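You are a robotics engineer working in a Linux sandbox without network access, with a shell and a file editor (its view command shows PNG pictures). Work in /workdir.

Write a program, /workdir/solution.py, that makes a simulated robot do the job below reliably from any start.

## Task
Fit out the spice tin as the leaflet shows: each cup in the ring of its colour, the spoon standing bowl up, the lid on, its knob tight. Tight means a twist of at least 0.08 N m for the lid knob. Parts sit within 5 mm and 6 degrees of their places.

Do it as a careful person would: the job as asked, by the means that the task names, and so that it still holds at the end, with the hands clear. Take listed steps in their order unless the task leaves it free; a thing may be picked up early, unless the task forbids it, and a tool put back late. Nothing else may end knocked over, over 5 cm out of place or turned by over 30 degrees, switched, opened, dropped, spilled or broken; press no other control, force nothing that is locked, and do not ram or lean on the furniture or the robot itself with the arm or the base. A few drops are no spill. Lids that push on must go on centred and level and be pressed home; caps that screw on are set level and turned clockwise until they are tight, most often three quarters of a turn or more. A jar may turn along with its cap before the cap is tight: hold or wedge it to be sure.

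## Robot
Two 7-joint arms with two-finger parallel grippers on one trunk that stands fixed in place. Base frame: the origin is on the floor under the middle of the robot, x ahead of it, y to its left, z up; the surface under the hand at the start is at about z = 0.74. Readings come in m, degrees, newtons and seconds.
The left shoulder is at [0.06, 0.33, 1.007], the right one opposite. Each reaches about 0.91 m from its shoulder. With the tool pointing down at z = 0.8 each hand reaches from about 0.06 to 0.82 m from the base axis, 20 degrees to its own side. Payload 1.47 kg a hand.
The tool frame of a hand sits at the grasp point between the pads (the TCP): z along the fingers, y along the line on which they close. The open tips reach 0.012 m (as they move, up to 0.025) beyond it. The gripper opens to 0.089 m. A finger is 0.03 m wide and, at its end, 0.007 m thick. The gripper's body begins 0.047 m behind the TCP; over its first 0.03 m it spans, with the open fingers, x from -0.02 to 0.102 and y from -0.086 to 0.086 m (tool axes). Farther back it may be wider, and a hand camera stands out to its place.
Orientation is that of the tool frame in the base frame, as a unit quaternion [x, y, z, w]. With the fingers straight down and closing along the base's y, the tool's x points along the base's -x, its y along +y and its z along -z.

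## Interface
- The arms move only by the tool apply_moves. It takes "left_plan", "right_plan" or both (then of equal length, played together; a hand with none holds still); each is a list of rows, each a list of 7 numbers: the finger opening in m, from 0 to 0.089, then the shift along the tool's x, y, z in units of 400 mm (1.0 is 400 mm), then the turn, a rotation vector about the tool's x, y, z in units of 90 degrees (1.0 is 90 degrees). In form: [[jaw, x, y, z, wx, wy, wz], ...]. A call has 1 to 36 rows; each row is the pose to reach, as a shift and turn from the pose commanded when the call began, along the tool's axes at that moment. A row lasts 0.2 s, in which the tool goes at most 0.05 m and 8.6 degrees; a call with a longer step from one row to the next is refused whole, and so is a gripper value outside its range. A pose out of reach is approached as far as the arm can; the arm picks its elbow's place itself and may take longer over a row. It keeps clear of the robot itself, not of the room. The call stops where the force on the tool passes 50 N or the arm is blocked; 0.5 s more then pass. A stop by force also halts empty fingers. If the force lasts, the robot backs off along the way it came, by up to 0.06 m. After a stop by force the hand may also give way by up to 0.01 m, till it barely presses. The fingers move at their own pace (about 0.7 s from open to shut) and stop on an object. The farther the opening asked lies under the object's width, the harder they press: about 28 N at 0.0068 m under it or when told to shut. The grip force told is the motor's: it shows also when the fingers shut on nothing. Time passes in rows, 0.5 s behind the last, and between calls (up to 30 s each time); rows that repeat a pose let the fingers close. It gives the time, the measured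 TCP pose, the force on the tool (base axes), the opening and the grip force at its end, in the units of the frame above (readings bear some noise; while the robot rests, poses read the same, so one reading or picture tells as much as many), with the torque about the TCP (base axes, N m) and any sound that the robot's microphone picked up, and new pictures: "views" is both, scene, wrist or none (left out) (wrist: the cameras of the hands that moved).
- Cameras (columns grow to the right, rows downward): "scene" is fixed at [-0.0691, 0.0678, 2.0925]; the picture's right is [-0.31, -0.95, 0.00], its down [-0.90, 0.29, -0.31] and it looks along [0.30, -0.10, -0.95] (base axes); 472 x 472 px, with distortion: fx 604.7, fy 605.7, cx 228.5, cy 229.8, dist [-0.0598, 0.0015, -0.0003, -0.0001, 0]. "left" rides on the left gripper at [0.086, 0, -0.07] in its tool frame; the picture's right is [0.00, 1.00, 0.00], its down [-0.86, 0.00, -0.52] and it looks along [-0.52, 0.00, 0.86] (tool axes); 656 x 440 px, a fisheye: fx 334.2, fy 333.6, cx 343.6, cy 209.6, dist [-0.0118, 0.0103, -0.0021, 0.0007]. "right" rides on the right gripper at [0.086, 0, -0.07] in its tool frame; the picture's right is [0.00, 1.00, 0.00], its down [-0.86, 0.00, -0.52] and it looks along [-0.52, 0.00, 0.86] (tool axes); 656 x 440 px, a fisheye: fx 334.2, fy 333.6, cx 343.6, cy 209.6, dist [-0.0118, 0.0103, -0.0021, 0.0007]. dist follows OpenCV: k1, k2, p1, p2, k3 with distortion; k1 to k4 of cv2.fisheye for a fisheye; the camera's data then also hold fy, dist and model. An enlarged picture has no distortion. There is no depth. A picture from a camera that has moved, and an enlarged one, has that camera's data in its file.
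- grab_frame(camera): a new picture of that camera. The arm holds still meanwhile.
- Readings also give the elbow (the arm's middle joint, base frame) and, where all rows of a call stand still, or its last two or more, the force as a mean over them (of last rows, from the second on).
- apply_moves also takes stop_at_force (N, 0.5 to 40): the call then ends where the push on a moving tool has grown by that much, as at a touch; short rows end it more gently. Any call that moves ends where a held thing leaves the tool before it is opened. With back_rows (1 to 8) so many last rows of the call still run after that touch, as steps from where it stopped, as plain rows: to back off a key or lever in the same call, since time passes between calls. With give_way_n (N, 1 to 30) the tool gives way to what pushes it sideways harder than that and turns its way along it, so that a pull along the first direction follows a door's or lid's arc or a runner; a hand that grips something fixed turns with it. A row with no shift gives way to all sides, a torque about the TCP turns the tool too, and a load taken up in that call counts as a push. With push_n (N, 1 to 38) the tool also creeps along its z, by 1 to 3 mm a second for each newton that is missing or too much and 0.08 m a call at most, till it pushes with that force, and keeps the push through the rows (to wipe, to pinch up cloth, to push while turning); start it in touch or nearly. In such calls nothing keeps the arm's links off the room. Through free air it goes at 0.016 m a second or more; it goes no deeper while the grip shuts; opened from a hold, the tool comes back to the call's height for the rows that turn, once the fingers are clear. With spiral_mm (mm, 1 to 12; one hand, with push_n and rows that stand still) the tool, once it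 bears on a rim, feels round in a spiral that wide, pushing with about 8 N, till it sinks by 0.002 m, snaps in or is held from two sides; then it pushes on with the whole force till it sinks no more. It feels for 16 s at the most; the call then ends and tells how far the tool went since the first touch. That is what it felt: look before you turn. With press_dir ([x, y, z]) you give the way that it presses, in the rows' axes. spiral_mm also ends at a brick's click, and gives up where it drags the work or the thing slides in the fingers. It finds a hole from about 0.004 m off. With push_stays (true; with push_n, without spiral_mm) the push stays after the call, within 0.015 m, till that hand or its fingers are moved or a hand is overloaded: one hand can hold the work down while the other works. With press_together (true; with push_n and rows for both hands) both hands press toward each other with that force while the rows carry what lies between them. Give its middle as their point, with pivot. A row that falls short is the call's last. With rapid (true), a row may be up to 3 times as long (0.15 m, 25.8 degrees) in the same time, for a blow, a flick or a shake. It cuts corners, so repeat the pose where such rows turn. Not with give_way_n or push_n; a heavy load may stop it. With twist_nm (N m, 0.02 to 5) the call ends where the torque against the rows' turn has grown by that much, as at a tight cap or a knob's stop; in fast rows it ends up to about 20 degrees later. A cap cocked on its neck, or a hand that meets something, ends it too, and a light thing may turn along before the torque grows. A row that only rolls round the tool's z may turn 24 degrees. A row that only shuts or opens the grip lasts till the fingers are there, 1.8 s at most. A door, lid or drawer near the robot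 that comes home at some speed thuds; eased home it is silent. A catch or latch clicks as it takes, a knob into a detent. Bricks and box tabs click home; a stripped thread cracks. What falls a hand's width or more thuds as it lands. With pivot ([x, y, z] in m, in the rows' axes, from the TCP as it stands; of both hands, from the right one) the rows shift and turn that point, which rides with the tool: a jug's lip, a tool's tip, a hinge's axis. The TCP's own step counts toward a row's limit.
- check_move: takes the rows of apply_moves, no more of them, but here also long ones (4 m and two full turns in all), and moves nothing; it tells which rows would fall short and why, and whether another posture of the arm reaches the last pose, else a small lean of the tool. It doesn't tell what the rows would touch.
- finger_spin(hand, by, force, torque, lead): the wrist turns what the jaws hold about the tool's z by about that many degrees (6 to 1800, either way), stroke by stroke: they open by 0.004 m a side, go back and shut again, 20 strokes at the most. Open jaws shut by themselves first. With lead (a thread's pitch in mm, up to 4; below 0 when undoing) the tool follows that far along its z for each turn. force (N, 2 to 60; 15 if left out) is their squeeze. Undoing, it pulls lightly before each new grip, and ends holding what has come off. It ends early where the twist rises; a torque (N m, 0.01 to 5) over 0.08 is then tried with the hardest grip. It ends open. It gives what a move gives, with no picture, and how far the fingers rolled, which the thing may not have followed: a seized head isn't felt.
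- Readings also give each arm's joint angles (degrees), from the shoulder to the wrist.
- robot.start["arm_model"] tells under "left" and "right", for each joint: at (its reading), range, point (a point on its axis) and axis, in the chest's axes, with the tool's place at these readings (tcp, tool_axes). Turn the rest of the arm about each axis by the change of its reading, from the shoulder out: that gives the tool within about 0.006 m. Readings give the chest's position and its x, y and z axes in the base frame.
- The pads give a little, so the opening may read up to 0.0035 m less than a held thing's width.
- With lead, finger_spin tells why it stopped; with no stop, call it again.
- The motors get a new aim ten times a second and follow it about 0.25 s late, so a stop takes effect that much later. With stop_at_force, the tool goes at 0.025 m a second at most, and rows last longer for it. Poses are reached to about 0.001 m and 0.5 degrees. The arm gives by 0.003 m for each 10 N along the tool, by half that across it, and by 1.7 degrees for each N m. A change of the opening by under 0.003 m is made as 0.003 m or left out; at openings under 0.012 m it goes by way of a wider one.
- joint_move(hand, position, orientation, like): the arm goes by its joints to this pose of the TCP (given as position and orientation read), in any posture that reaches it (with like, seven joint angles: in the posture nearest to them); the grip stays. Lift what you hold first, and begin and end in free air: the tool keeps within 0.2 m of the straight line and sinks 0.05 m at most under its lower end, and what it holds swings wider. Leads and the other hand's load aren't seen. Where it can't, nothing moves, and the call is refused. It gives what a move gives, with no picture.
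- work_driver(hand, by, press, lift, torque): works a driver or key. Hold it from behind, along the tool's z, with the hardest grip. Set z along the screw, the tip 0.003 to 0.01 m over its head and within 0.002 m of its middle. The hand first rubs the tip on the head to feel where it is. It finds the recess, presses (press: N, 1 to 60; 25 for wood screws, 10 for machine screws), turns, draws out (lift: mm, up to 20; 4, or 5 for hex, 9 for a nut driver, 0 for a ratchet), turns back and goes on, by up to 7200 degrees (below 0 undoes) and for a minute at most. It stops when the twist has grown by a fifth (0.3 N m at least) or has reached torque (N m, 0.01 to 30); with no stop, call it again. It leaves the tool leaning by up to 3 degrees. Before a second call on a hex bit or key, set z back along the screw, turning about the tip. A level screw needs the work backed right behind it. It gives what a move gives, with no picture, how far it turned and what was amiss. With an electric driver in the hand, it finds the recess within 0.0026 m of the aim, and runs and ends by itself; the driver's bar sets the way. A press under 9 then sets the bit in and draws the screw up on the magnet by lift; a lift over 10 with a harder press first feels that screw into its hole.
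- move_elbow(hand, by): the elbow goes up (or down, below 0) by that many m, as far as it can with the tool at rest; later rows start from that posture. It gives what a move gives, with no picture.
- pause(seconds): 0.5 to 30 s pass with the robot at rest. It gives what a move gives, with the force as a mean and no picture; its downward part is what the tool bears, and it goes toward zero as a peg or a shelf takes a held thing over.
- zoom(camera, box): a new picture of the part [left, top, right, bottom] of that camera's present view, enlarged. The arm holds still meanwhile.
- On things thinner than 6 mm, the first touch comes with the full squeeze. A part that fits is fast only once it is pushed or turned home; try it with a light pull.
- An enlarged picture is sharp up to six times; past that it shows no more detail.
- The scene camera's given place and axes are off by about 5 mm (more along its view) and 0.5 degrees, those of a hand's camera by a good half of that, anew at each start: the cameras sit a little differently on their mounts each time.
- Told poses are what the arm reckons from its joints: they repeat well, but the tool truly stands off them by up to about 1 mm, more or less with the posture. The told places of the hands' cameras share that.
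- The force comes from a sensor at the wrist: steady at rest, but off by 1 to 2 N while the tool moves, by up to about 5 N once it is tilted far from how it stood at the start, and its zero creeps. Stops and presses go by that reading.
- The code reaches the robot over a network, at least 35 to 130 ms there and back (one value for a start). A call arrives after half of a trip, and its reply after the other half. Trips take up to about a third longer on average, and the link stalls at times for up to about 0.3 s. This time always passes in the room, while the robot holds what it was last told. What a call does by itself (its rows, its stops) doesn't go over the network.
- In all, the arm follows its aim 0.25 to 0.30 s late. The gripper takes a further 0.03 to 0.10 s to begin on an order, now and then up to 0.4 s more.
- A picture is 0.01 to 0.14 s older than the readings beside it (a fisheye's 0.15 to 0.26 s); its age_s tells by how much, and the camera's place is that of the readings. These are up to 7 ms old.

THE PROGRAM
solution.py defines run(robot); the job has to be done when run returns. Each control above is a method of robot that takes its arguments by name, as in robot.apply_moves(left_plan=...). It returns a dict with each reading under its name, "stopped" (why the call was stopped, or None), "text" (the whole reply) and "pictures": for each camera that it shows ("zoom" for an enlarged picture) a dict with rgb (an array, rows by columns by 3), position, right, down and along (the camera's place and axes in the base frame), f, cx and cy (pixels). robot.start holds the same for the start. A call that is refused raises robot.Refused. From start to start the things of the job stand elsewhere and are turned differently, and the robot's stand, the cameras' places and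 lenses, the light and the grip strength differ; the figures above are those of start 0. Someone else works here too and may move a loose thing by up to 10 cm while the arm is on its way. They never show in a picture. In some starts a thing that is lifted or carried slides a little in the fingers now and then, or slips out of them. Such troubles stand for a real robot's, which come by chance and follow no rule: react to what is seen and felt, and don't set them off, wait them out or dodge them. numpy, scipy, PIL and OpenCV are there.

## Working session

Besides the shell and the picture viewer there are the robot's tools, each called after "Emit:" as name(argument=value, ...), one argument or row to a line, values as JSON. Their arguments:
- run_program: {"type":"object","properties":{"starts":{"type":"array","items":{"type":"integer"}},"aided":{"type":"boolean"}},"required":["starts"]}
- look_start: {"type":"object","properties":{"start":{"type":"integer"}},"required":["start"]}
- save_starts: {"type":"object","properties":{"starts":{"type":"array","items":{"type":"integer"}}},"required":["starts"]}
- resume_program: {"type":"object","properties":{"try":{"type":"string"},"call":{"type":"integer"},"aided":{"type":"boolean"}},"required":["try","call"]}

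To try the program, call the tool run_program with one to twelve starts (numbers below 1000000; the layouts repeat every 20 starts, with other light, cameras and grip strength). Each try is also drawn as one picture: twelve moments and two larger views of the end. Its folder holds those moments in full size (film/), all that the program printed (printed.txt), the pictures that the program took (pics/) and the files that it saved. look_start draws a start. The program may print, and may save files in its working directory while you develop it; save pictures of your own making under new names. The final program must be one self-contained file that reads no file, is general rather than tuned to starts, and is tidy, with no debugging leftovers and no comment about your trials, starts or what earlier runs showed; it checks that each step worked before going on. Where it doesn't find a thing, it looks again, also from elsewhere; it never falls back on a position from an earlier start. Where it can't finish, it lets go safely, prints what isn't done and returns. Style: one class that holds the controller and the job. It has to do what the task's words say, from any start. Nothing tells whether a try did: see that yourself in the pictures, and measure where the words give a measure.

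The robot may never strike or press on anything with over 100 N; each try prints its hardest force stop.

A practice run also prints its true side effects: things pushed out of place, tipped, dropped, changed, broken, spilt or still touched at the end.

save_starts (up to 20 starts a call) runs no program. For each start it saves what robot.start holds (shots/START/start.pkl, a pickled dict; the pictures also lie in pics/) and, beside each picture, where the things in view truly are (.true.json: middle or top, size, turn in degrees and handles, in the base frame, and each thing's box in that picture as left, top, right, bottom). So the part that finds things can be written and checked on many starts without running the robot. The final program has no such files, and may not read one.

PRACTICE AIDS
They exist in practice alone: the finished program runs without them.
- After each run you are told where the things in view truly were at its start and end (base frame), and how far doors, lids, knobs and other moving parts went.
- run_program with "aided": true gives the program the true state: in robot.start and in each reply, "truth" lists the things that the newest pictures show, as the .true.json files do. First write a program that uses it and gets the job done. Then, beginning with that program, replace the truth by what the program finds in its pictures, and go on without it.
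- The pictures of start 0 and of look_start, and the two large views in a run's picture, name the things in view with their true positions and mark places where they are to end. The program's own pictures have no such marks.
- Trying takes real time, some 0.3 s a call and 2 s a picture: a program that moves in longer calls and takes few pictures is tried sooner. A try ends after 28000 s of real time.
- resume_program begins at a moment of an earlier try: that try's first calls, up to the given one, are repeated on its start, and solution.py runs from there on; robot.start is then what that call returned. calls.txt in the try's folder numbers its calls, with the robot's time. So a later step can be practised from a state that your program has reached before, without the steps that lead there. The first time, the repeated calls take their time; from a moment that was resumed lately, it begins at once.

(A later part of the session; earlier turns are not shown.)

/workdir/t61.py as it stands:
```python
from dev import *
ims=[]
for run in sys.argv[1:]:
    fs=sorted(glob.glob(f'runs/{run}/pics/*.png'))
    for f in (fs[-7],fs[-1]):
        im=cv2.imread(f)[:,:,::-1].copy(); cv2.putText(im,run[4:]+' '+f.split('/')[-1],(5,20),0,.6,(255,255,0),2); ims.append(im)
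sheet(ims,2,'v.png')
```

Emit:
run_program(
  starts=[476,477,478,479,480,481,482,483,484,485,486,487],
)

```text
start 476: the program ran to its end; ended at 504 s after 295 calls; force stops 0; side effects: none; picture: runs/056_start476/film.png
truly, at the start (base frame, m): cup frame middle [0.444, 0.197, 0.757], turned 6.0 degrees; turmeric cup middle [0.294, -0.338, 0.771], turned -4.0 degrees; chilli cup middle [0.294, 0.078, 0.771], turned -90.0 degrees; cardamom cup middle [0.317, -0.224, 0.771], turned 178.0 degrees; salt cup middle [0.239, 0.241, 0.768], turned -127.0 degrees; peppercorn cup middle [0.261, -0.021, 0.771], turned -123.0 degrees; masala cup middle [0.294, 0.166, 0.771], turned -90.0 degrees; clove cup middle [0.253, -0.115, 0.771], turned 117.0 degrees; spice spoon middle [0.361, -0.135, 0.777], turned -90.0 degrees; spice tin lid middle [0.456, -0.255, 0.763], turned -90.0 degrees; lid knob middle [0.26, 0.339, 0.763], turned 153.0 degrees; spice tin middle [0.456, -0.01, 0.78], turned -90.0 degrees; spice board middle [0.406, -0.01, 0.751], turned -90.0 degrees; spice tin leaflet middle [0.714, -0.12, 0.873], turned -99.0 degrees
truly, at the end (base frame, m): cup frame middle [0.457, -0.01, 0.76], turned -91.0 degrees; turmeric cup middle [0.457, -0.011, 0.774], turned -4.0 degrees; chilli cup middle [0.508, -0.041, 0.774], turned -90.0 degrees; cardamom cup middle [0.509, 0.02, 0.774], turned 178.0 degrees; salt cup middle [0.457, 0.051, 0.774], turned -130.0 degrees; peppercorn cup middle [0.405, 0.02, 0.774], turned -93.0 degrees; masala cup middle [0.405, -0.04, 0.774], turned -105.0 degrees; clove cup middle [0.457, -0.069, 0.774], turned 117.0 degrees; spice spoon middle [0.418, -0.075, 0.78], turned -90.0 degrees; spice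 tin lid middle [0.458, -0.011, 0.813], turned -88.0 degrees; lid knob middle [0.458, -0.011, 0.829], turned -36.0 degrees; yellow napkin middle [0.576, 0.515, 0.756], its own corners [[0.617, 0.55, 0.741], [0.66, 0.447, 0.75], [0.583, 0.386, 0.741], [0.444, 0.622, 0.741]], 34% lying open
The spice tin is fitted out.

start 477: the program ran to its end; ended at 475 s after 285 calls; force stops 0; side effects: none; picture: runs/056_start477/film.png
truly, at the start (base frame, m): cup frame middle [0.556, 0.18, 0.757], turned -90.0 degrees; turmeric cup middle [0.394, -0.236, 0.771], turned -90.0 degrees; chilli cup middle [0.394, 0.028, 0.771], turned -90.0 degrees; cardamom cup middle [0.409, -0.358, 0.771], turned 127.0 degrees; salt cup middle [0.423, 0.208, 0.771], turned -5.0 degrees; peppercorn cup middle [0.394, -0.06, 0.771], turned -90.0 degrees; masala cup middle [0.394, 0.116, 0.771], turned -90.0 degrees; clove cup middle [0.353, -0.14, 0.771], turned 180.0 degrees; spice spoon middle [0.461, -0.185, 0.777], turned -90.0 degrees; spice tin lid middle [0.556, -0.305, 0.763], turned -90.0 degrees; lid knob middle [0.461, 0.068, 0.763], turned -90.0 degrees; spice tin middle [0.556, -0.06, 0.78], turned -90.0 degrees; spice board middle [0.506, -0.06, 0.751], turned -90.0 degrees; yellow napkin middle [0.676, 0.465, 0.756], its own corners [[0.716, 0.5, 0.741], [0.76, 0.397, 0.75], [0.682, 0.336, 0.741], [0.543, 0.573, 0.741]], 34% lying open
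truly, at the end (base frame, m): cup frame middle [0.557, -0.059, 0.76], turned -89.0 degrees; turmeric cup middle [0.557, -0.06, 0.774], turned -90.0 degrees; chilli cup middle [0.609, -0.089, 0.774], turned -61.0 degrees; cardamom cup middle [0.61, -0.029, 0.774], turned 128.0 degrees; salt cup middle [0.557, 0.001, 0.774], turned -5.0 degrees; peppercorn cup middle [0.505, -0.03, 0.774], turned -89.0 degrees; masala cup middle [0.505, -0.09, 0.774], turned -105.0 degrees; clove cup middle [0.557, -0.119, 0.774], turned 180.0 degrees; spice spoon middle [0.521, -0.126, 0.78], turned -90.0 degrees; spice tin lid middle [0.558, -0.059, 0.813], turned -87.0 degrees; lid knob middle [0.558, -0.059, 0.829], turned 112.0 degrees
The spice tin is fitted out.

start 478: the program ran to its end; ended at 469 s after 283 calls; force stops 0; side effects: none; picture: runs/056_start478/film.png
truly, at the start (base frame, m): cup frame middle [0.506, 0.13, 0.757], turned -90.0 degrees; turmeric cup middle [0.333, -0.245, 0.771], turned -156.0 degrees; chilli cup middle [0.344, -0.022, 0.771], turned -90.0 degrees; cardamom cup middle [0.31, -0.426, 0.771], turned 75.0 degrees; salt cup middle [0.375, 0.189, 0.771], turned 49.0 degrees; peppercorn cup middle [0.344, -0.11, 0.771], turned -90.0 degrees; masala cup middle [0.344, 0.066, 0.771], turned -90.0 degrees; clove cup middle [0.341, -0.354, 0.771], turned -167.0 degrees; spice spoon middle [0.411, -0.235, 0.777], turned -90.0 degrees; spice tin lid middle [0.506, -0.355, 0.763], turned -90.0 degrees; lid knob middle [0.411, 0.018, 0.763], turned -90.0 degrees; spice tin middle [0.506, -0.11, 0.78], turned -90.0 degrees; spice board middle [0.456, -0.11, 0.751], turned -90.0 degrees
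truly, at the end (base frame, m): cup frame middle [0.507, -0.109, 0.76], turned -90.0 degrees; turmeric cup middle [0.506, -0.108, 0.774], turned -156.0 degrees; chilli cup middle [0.558, -0.139, 0.774], turned -61.0 degrees; cardamom cup middle [0.56, -0.079, 0.774], turned 75.0 degrees; salt cup middle [0.506, -0.049, 0.774], turned 49.0 degrees; peppercorn cup middle [0.455, -0.079, 0.774], turned -90.0 degrees; masala cup middle [0.455, -0.139, 0.774], turned -106.0 degrees; clove cup middle [0.508, -0.168, 0.774], turned -167.0 degrees; spice spoon middle [0.468, -0.174, 0.78], turned -90.0 degrees; spice tin lid middle [0.508, -0.109, 0.813], turned -88.0 degrees; lid knob middle [0.508, -0.109, 0.829], turned 108.0 degrees; yellow napkin middle [0.626, 0.415, 0.756], its own corners [[0.666, 0.45, 0.741], [0.71, 0.347, 0.75], [0.632, 0.286, 0.741], [0.493, 0.523, 0.741]], 34% lying open
The spice tin is fitted out.

start 479: the program ran to its end; ended at 527 s after 317 calls; force stops 0; side effects: none; picture: runs/056_start479/film.png
truly, at the start (base frame, m): cup frame middle [0.563, 0.057, 0.757], turned -176.0 degrees; turmeric cup middle [0.398, -0.381, 0.771], turned 140.0 degrees; chilli cup middle [0.394, -0.072, 0.771], turned -90.0 degrees; cardamom cup middle [0.368, -0.508, 0.771], turned 146.0 degrees; salt cup middle [0.394, 0.176, 0.771], turned 165.0 degrees; peppercorn cup middle [0.379, -0.185, 0.771], turned 174.0 degrees; masala cup middle [0.353, 0.095, 0.771], turned 102.0 degrees; clove cup middle [0.398, -0.262, 0.771], turned 29.0 degrees; spice spoon middle [0.461, -0.285, 0.777], turned -90.0 degrees; spice tin lid middle [0.556, -0.405, 0.763], turned -90.0 degrees; lid knob middle [0.43, 0.084, 0.763],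 turned -106.0 degrees; spice tin middle [0.556, -0.16, 0.78], turned -90.0 degrees; spice board middle [0.506, -0.16, 0.751], turned -90.0 degrees
truly, at the end (base frame, m): cup frame middle [0.557, -0.16, 0.76], turned -90.0 degrees; turmeric cup middle [0.557, -0.159, 0.774], turned 139.0 degrees; chilli cup middle [0.609, -0.189, 0.774], turned -90.0 degrees; cardamom cup middle [0.609, -0.13, 0.774], turned 147.0 degrees; salt cup middle [0.557, -0.099, 0.774], turned 165.0 degrees; peppercorn cup middle [0.506, -0.129, 0.774], turned 174.0 degrees; masala cup middle [0.506, -0.19, 0.774], turned 102.0 degrees; clove cup middle [0.558, -0.219, 0.774], turned -1.0 degrees; spice spoon middle [0.519, -0.226, 0.78], turned -90.0 degrees; spice tin lid middle [0.558, -0.159, 0.813], turned -88.0 degrees; lid knob middle [0.558, -0.159, 0.829], turned 80.0 degrees
Step 'frame': frame is not where it should be.
The spice tin is fitted out.

start 480: the program ran to its end; ended at 490 s after 290 calls; force stops 0; side effects: none; picture: runs/056_start480/film.png
truly, at the start (base frame, m): cup frame middle [0.456, 0.18, 0.757], turned -90.0 degrees; turmeric cup middle [0.253, -0.25, 0.771], turned 150.0 degrees; chilli cup middle [0.301, 0.078, 0.771], turned -93.0 degrees; cardamom cup middle [0.285, -0.39, 0.771], turned 126.0 degrees; salt cup middle [0.261, 0.246, 0.771], turned 64.0 degrees; peppercorn cup middle [0.277, -0.045, 0.771], turned -178.0 degrees; masala cup middle [0.282, 0.16, 0.771], turned 97.0 degrees; clove cup middle [0.276, -0.154, 0.771], turned 75.0 degrees; spice spoon middle [0.361, -0.185, 0.777], turned -90.0 degrees; spice tin lid middle [0.449, -0.317, 0.763], turned -176.0 degrees; lid knob middle [0.361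, 0.068, 0.763], turned -90.0 degrees; spice tin middle [0.456, -0.06, 0.78], turned -90.0 degrees; spice board middle [0.406, -0.06, 0.751], turned -90.0 degrees; yellow napkin middle [0.576, 0.465, 0.756], its own corners [[0.616, 0.5, 0.741], [0.66, 0.397, 0.75], [0.582, 0.336, 0.741], [0.443, 0.573, 0.741]], 34% lying open; spice tin leaflet middle [0.73, -0.104, 0.873], turned -99.0 degrees
truly, at the end (base frame, m): cup frame middle [0.457, -0.059, 0.76], turned -90.0 degrees; turmeric cup middle [0.457, -0.06, 0.774], turned 150.0 degrees; chilli cup middle [0.508, -0.089, 0.774], turned -93.0 degrees; salt cup middle [0.458, 0.002, 0.774], turned 64.0 degrees; peppercorn cup middle [0.405, -0.029, 0.774], turned -165.0 degrees; masala cup middle [0.405, -0.09, 0.774], turned 50.0 degrees; clove cup middle [0.457, -0.119, 0.774], turned 75.0 degrees; spice spoon middle [0.419, -0.124, 0.78], turned -90.0 degrees; spice tin lid middle [0.457, -0.06, 0.813], turned -173.0 degrees; lid knob middle [0.457, -0.06, 0.829], turned 102.0 degrees; yellow napkin middle [0.576, 0.465, 0.756], its own corners [[0.616, 0.5, 0.741], [0.66, 0.397, 0.75], [0.582, 0.336, 0.741], [0.443, 0.573, 0.741]], 34% lying open
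The spice tin is fitted out.

start 481: the program ran to its end; ended at 530 s after 330 calls; force stops 0; side effects: none; picture: runs/056_start481/film.png
truly, at the start (base frame, m): cup frame middle [0.556, 0.08, 0.757], turned -90.0 degrees; turmeric cup middle [0.341, -0.323, 0.769], turned 20.0 degrees; chilli cup middle [0.357, -0.069, 0.771], turned -161.0 degrees; cardamom cup middle [0.364, -0.414, 0.771], turned -7.0 degrees; salt cup middle [0.357, 0.168, 0.771], turned -87.0 degrees; peppercorn cup middle [0.394, -0.16, 0.771], turned -90.0 degrees; masala cup middle [0.387, 0.01, 0.771], turned -166.0 degrees; clove cup middle [0.394, -0.248, 0.771], turned -90.0 degrees; spice spoon middle [0.461, -0.285, 0.777], turned -90.0 degrees; spice tin lid middle [0.556, -0.405, 0.763], turned -90.0 degrees; lid knob middle [0.461, -0.032, 0.763], turned -90.0 degrees; spice board middle [0.506, -0.16, 0.751], turned -90.0 degrees; spice tin middle [0.556, -0.16, 0.78], turned -90.0 degrees; yellow napkin middle [0.676, 0.365, 0.756], its own corners [[0.716, 0.4, 0.741], [0.76, 0.297, 0.75], [0.682, 0.236, 0.741], [0.543, 0.473, 0.741]], 34% lying open
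truly, at the end (base frame, m): cup frame middle [0.557, -0.159, 0.76], turned -90.0 degrees; turmeric cup middle [0.557, -0.159, 0.774], turned 16.0 degrees; chilli cup middle [0.609, -0.189, 0.774], turned -162.0 degrees; cardamom cup middle [0.609, -0.13, 0.774], turned -10.0 degrees; salt cup middle [0.556, -0.099, 0.774], turned -87.0 degrees; peppercorn cup middle [0.506, -0.129, 0.774], turned -90.0 degrees; masala cup middle [0.505, -0.19, 0.774], turned -166.0 degrees; clove cup middle [0.558, -0.218, 0.774], turned -106.0 degrees; spice spoon middle [0.519, -0.225, 0.78], turned -90.0 degrees; spice tin lid middle [0.558, -0.16, 0.813], turned -88.0 degrees; lid knob middle [0.558, -0.16, 0.829], turned 97.0 degrees
Step 'spoon': the right arm was stopped: stopped in row 4 (right hand): the held thing left the tool; the commanded pose is now the measured one.
The spice tin is fitted out.

start 482: the program ran to its end; ended at 459 s after 283 calls; force stops 0; side effects: none; picture: runs/056_start482/film.png
truly, at the start (base frame, m): cup frame middle [0.556, 0.08, 0.757], turned -90.0 degrees; turmeric cup middle [0.377, -0.354, 0.771], turned -4.0 degrees; chilli cup middle [0.394, -0.072, 0.771], turned -90.0 degrees; cardamom cup middle [0.36, -0.471, 0.771], turned 165.0 degrees; salt cup middle [0.424, 0.057, 0.771], turned 48.0 degrees; peppercorn cup middle [0.37, -0.162, 0.771], turned -113.0 degrees; masala cup middle [0.34, 0.014, 0.768], turned -89.0 degrees; clove cup middle [0.394, -0.248, 0.771], turned -90.0 degrees; spice spoon middle [0.461, -0.285, 0.777], turned -90.0 degrees; spice tin lid middle [0.556, -0.405, 0.763], turned -90.0 degrees; lid knob middle [0.461, -0.032, 0.763], turned -90.0 degrees; spice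 board middle [0.506, -0.16, 0.751], turned -90.0 degrees; spice tin middle [0.556, -0.16, 0.78], turned -90.0 degrees; yellow napkin middle [0.676, 0.365, 0.756], its own corners [[0.716, 0.4, 0.741], [0.76, 0.297, 0.75], [0.682, 0.236, 0.741], [0.543, 0.473, 0.741]], 34% lying open
truly, at the end (base frame, m): cup frame middle [0.558, -0.16, 0.76], turned -89.0 degrees; turmeric cup middle [0.557, -0.16, 0.774], turned -4.0 degrees; chilli cup middle [0.609, -0.189, 0.774], turned -105.0 degrees; cardamom cup middle [0.61, -0.13, 0.774], turned 166.0 degrees; salt cup middle [0.557, -0.099, 0.774], turned 47.0 degrees; masala cup middle [0.505, -0.19, 0.774], turned -90.0 degrees; clove cup middle [0.558, -0.219, 0.774], turned -105.0 degrees; spice spoon middle [0.521, -0.226, 0.78], turned -90.0 degrees; spice tin lid middle [0.557, -0.16, 0.813], turned -87.0 degrees; lid knob middle [0.557, -0.16, 0.829], turned 110.0 degrees
The spice tin is fitted out.

start 483: the program ran to its end; ended at 458 s after 284 calls; force stops 0; side effects: none; picture: runs/056_start483/film.png
truly, at the start (base frame, m): cup frame middle [0.465, 0.164, 0.757], turned -112.0 degrees; turmeric cup middle [0.276, -0.286, 0.771], turned 1.0 degrees; chilli cup middle [0.259, -0.02, 0.771], turned 36.0 degrees; cardamom cup middle [0.294, -0.374, 0.771], turned -90.0 degrees; salt cup middle [0.253, 0.176, 0.771], turned -59.0 degrees; peppercorn cup middle [0.253, -0.108, 0.771], turned 89.0 degrees; masala cup middle [0.242, 0.084, 0.769], turned 73.0 degrees; clove cup middle [0.294, -0.198, 0.771], turned -90.0 degrees; spice spoon middle [0.361, -0.235, 0.777], turned -90.0 degrees; spice tin lid middle [0.456, -0.355, 0.763], turned -90.0 degrees;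 lid knob middle [0.361, 0.018, 0.763], turned -90.0 degrees; spice tin middle [0.456, -0.11, 0.78], turned -90.0 degrees; spice board middle [0.406, -0.11, 0.751], turned -90.0 degrees; spice tin leaflet middle [0.754, -0.146, 0.873], turned -70.0 degrees; yellow napkin middle [0.576, 0.415, 0.756], its own corners [[0.616, 0.45, 0.741], [0.66, 0.347, 0.75], [0.582, 0.286, 0.741], [0.443, 0.523, 0.741]], 34% lying open
truly, at the end (base frame, m): cup frame middle [0.457, -0.109, 0.76], turned -91.0 degrees; turmeric cup middle [0.457, -0.109, 0.774], turned 2.0 degrees; chilli cup middle [0.509, -0.139, 0.774], turned 52.0 degrees; cardamom cup middle [0.51, -0.079, 0.774], turned -90.0 degrees; salt cup middle [0.458, -0.048, 0.774], turned -60.0 degrees; peppercorn cup middle [0.406, -0.079, 0.774], turned 89.0 degrees; masala cup middle [0.406, -0.139, 0.774], turned 75.0 degrees; clove cup middle [0.456, -0.169, 0.774], turned -105.0 degrees; spice spoon middle [0.419, -0.175, 0.78], turned -90.0 degrees; spice tin lid middle [0.457, -0.109, 0.813], turned -86.0 degrees; lid knob middle [0.457, -0.109, 0.829], turned 107.0 degrees; yellow napkin middle [0.576, 0.415, 0.756], its own corners [[0.616, 0.45, 0.741], [0.66, 0.347, 0.75], [0.582, 0.286, 0.741], [0.443, 0.523, 0.741]], 34% lying open
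The spice tin is fitted out.

start 484: the program ran to its end; ended at 597 s after 376 calls; force stops 0; side effects: none; picture: runs/056_start484/film.png
truly, at the start (base frame, m): cup frame middle [0.456, 0.23, 0.757], turned -90.0 degrees; turmeric cup middle [0.257, -0.191, 0.771], turned -124.0 degrees; chilli cup middle [0.294, 0.078, 0.771], turned -90.0 degrees; cardamom cup middle [0.256, -0.293, 0.771], turned -146.0 degrees; salt cup middle [0.242, 0.327, 0.769], turned -56.0 degrees; peppercorn cup middle [0.294, -0.01, 0.771], turned -90.0 degrees; masala cup middle [0.273, 0.163, 0.771], turned 57.0 degrees; clove cup middle [0.294, -0.098, 0.771], turned -90.0 degrees; spice spoon middle [0.361, -0.135, 0.777], turned -90.0 degrees; spice tin lid middle [0.456, -0.255, 0.763], turned -90.0 degrees; lid knob middle [0.361, 0.118, 0.763], turned -90.0 degrees; spice tin middle [0.456, -0.01, 0.78], turned -90.0 degrees; spice board middle [0.406, -0.01, 0.751], turned -90.0 degrees; spice tin leaflet middle [0.755, -0.03, 0.873], turned -87.0 degrees; yellow napkin middle [0.576, 0.515, 0.756], its own corners [[0.617, 0.55, 0.741], [0.66, 0.447, 0.75], [0.583, 0.386, 0.741], [0.444, 0.622, 0.741]], 34% lying open
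truly, at the end (base frame, m): cup frame middle [0.457, -0.01, 0.76], turned -90.0 degrees; turmeric cup middle [0.456, -0.01, 0.774], turned -154.0 degrees; chilli cup middle [0.508, -0.039, 0.774], turned -75.0 degrees; cardamom cup middle [0.509, 0.02, 0.774], turned -145.0 degrees; salt cup middle [0.456, 0.051, 0.774], turned -143.0 degrees; peppercorn cup middle [0.404, 0.021, 0.774], turned -89.0 degrees; masala cup middle [0.405, -0.04, 0.774], turned 27.0 degrees; clove cup middle [0.457, -0.069, 0.774], turned -105.0 degrees; spice spoon middle [0.419, -0.077, 0.78], turned -90.0 degrees; spice tin lid middle [0.458, -0.01, 0.813], turned -89.0 degrees; lid knob middle [0.458, -0.01, 0.829], turned 100.0 degrees; yellow napkin middle [0.576, 0.515, 0.756], its own corners [[0.617, 0.55, 0.741], [0.66, 0.447, 0.75], [0.583, 0.386, 0.741], [0.444, 0.622, 0.741]], 34% lying open
Step 'spoon': the left arm was stopped: stopped in row 4 (left hand): the held thing left the tool; the commanded pose is now the measured one.
The spice tin is fitted out.

start 485: the program ran to its end; ended at 456 s after 282 calls; force stops 0; side effects: none; picture: runs/056_start485/film.png
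truly, at the start (base frame, m): cup frame middle [0.456, 0.08, 0.757], turned -90.0 degrees; turmeric cup middle [0.277, -0.41, 0.771], turned 151.0 degrees; chilli cup middle [0.241, -0.042, 0.769], turned 22.0 degrees; cardamom cup middle [0.313, -0.508, 0.771], turned -103.0 degrees; salt cup middle [0.303, 0.189, 0.771], turned -28.0 degrees; peppercorn cup middle [0.294, -0.16, 0.771], turned -90.0 degrees; masala cup middle [0.292, 0.072, 0.771], turned 71.0 degrees; clove cup middle [0.272, -0.321, 0.771], turned -63.0 degrees; spice spoon middle [0.361, -0.285, 0.777], turned -90.0 degrees; spice tin lid middle [0.456, -0.405, 0.763], turned -90.0 degrees; lid knob middle [0.317, -0.021, 0.763], turned 0.0 degrees; spice tin middle [0.456, -0.16, 0.78], turned -90.0 degrees; spice board middle [0.406, -0.16, 0.751], turned -90.0 degrees; yellow napkin middle [0.576, 0.365, 0.756], its own corners [[0.616, 0.4, 0.741], [0.66, 0.297, 0.75], [0.582, 0.236, 0.741], [0.443, 0.473, 0.741]], 34% lying open; spice tin leaflet middle [0.693, -0.181, 0.873], turned -85.0 degrees
truly, at the end (base frame, m): cup frame middle [0.458, -0.159, 0.76], turned -90.0 degrees; turmeric cup middle [0.457, -0.16, 0.774], turned 151.0 degrees; chilli cup middle [0.51, -0.19, 0.774], turned 80.0 degrees; cardamom cup middle [0.509, -0.129, 0.774], turned -103.0 degrees; salt cup middle [0.457, -0.099, 0.774], turned -29.0 degrees; peppercorn cup middle [0.407, -0.129, 0.774], turned -90.0 degrees; masala cup middle [0.405, -0.19, 0.774], turned 75.0 degrees; clove cup middle [0.457, -0.22, 0.774], turned -64.0 degrees; spice spoon middle [0.42, -0.225, 0.78], turned -91.0 degrees; spice tin lid middle [0.457, -0.16, 0.813], turned -85.0 degrees; lid knob middle [0.457, -0.16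, 0.829], turned -163.0 degrees; yellow napkin middle [0.576, 0.365, 0.756], its own corners [[0.616, 0.4, 0.741], [0.66, 0.297, 0.75], [0.582, 0.236, 0.741], [0.443, 0.473, 0.741]], 34% lying open
The spice tin is fitted out.

start 486: the program ran to its end; ended at 479 s after 289 calls; force stops 0; side effects: none; picture: runs/056_start486/film.png
truly, at the start (base frame, m): cup frame middle [0.456, 0.23, 0.757], turned -90.0 degrees; turmeric cup middle [0.294, -0.186, 0.771], turned -90.0 degrees; chilli cup middle [0.294, 0.078, 0.771], turned -90.0 degrees; cardamom cup middle [0.314, -0.298, 0.771], turned 88.0 degrees; salt cup middle [0.306, 0.241, 0.771], turned 77.0 degrees; peppercorn cup middle [0.282, -0.019, 0.771], turned -123.0 degrees; masala cup middle [0.294, 0.166, 0.771], turned -90.0 degrees; clove cup middle [0.294, -0.098, 0.771], turned -90.0 degrees; spice spoon middle [0.361, -0.135, 0.777], turned -90.0 degrees; spice tin lid middle [0.456, -0.255, 0.763], turned -90.0 degrees; lid knob middle [0.286, 0.311, 0.763], turned -18.0 degrees; spice tin middle [0.456, -0.01, 0.78], turned -90.0 degrees; spice board middle [0.406, -0.01, 0.751], turned -90.0 degrees; spice tin leaflet middle [0.719, -0.056, 0.873], turned -89.0 degrees; yellow napkin middle [0.576, 0.515, 0.756], its own corners [[0.617, 0.55, 0.741], [0.66, 0.447, 0.75], [0.583, 0.386, 0.741], [0.444, 0.622, 0.741]], 34% lying open
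truly, at the end (base frame, m): cup frame middle [0.456, -0.01, 0.76], turned -90.0 degrees; turmeric cup middle [0.456, -0.01, 0.774], turned -90.0 degrees; chilli cup middle [0.508, -0.04, 0.774], turned -90.0 degrees; cardamom cup middle [0.509, 0.02, 0.774], turned 89.0 degrees; salt cup middle [0.456, 0.051, 0.774], turned 76.0 degrees; peppercorn cup middle [0.403, 0.02, 0.774], turned -108.0 degrees; masala cup middle [0.404, -0.04, 0.774], turned -104.0 degrees; clove cup middle [0.456, -0.069, 0.774], turned -105.0 degrees; spice spoon middle [0.418, -0.076, 0.78], turned -90.0 degrees; spice tin lid middle [0.457, -0.011, 0.813], turned -88.0 degrees; lid knob middle [0.457, -0.011, 0.829], turned 156.0 degrees; yellow napkin middle [0.576, 0.515, 0.756], its own corners [[0.617, 0.55, 0.741], [0.66, 0.447, 0.75], [0.583, 0.386, 0.741], [0.444, 0.622, 0.741]], 34% lying open
The spice tin is fitted out.

start 487: the program ran to its end; ended at 556 s after 314 calls; force stops 0; side effects: none; picture: runs/056_start487/film.png
truly, at the start (base frame, m): cup frame middle [0.578, 0.157, 0.757], turned 87.0 degrees; turmeric cup middle [0.414, -0.329, 0.771], turned 122.0 degrees; chilli cup middle [0.444, -0.022, 0.771], turned -90.0 degrees; cardamom cup middle [0.439, -0.443, 0.771], turned 105.0 degrees; salt cup middle [0.417, 0.191, 0.771], turned 140.0 degrees; peppercorn cup middle [0.409, -0.112, 0.771], turned 162.0 degrees; masala cup middle [0.425, 0.071, 0.771], turned -11.0 degrees; clove cup middle [0.406, -0.208, 0.771], turned -149.0 degrees; spice spoon middle [0.511, -0.235, 0.777], turned -90.0 degrees; spice tin lid middle [0.606, -0.355, 0.763], turned -90.0 degrees; lid knob middle [0.511, 0.018, 0.763], turned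 -90.0 degrees; spice board middle [0.556, -0.11, 0.751], turned -90.0 degrees; spice tin middle [0.606, -0.11, 0.78], turned -90.0 degrees
truly, at the end (base frame, m): cup frame middle [0.607, -0.11, 0.76], turned -90.0 degrees; turmeric cup middle [0.607, -0.11, 0.774], turned 122.0 degrees; chilli cup middle [0.659, -0.138, 0.774], turned 56.0 degrees; cardamom cup middle [0.659, -0.078, 0.774], turned 105.0 degrees; salt cup middle [0.607, -0.05, 0.774], turned 140.0 degrees; peppercorn cup middle [0.555, -0.08, 0.774], turned 164.0 degrees; masala cup middle [0.556, -0.14, 0.774], turned -12.0 degrees; clove cup middle [0.608, -0.169, 0.774], turned -149.0 degrees; spice spoon middle [0.569, -0.176, 0.78], turned -90.0 degrees; spice tin lid middle [0.608, -0.109, 0.813], turned -88.0 degrees; lid knob middle [0.608, -0.109, 0.829], turned 100.0 degrees
Step 'red': red is not where it should be.
The spice tin is fitted out.
```

```bash
cd /workdir; cmp solution.py final_v9.py && cmp solution.py runs/056_start487/solution.py && echo "solution.py is the tried file"; python3 t61.py 056_start480 056_start482; cat runs/056_*/printed.txt | sort | uniq -c | cut -c1-170
```

```text
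solution.py is the tried file
      1 Step 'frame': frame is not where it should be.
      1 Step 'red': red is not where it should be.
      1 Step 'spoon': the left arm was stopped: stopped in row 4 (left hand): the held thing left the tool; the commanded pose is now the measured one.
      1 Step 'spoon': the right arm was stopped: stopped in row 4 (right hand): the held thing left the tool; the commanded pose is now the measured one.
     12 The spice tin is fitted out.
```

View /workdir/v.png

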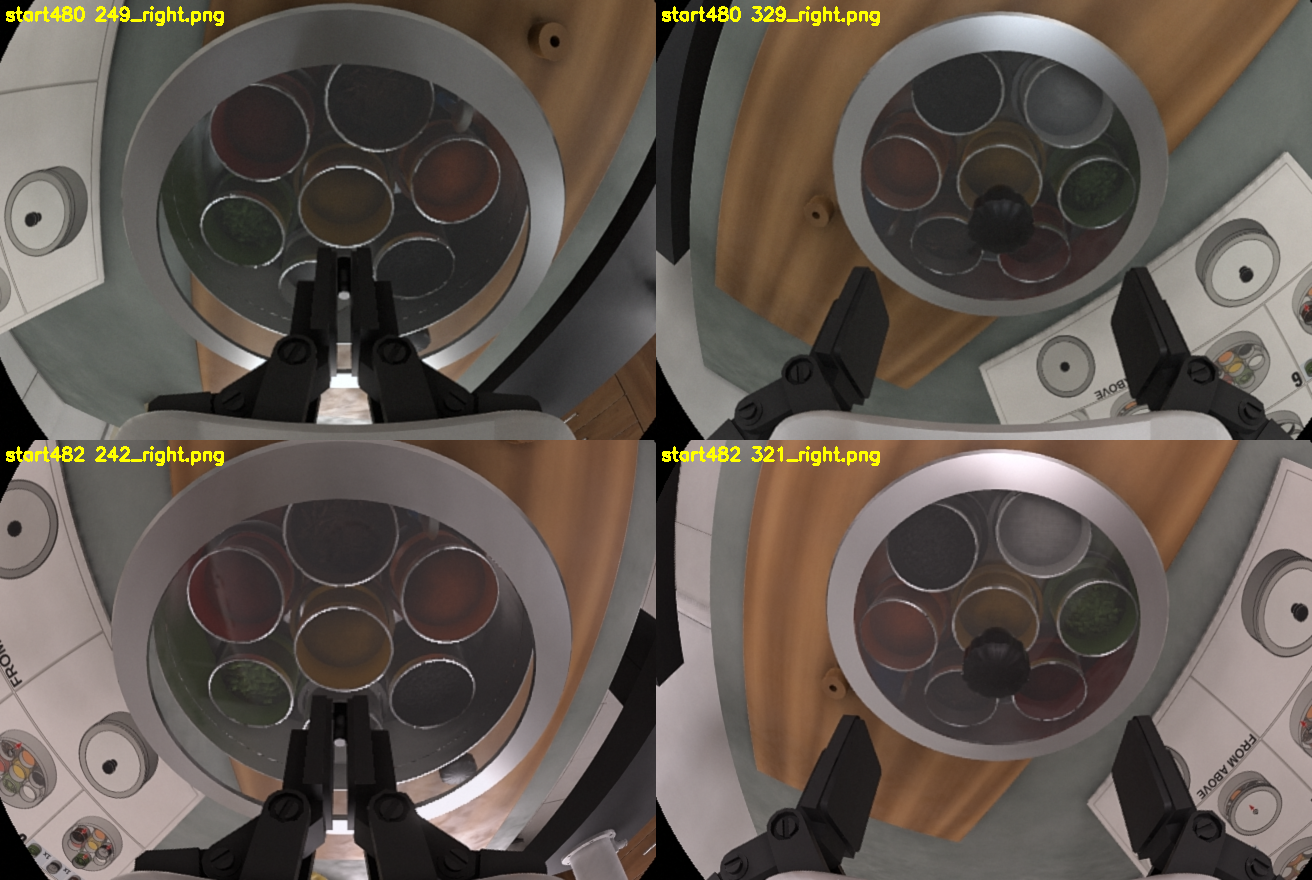

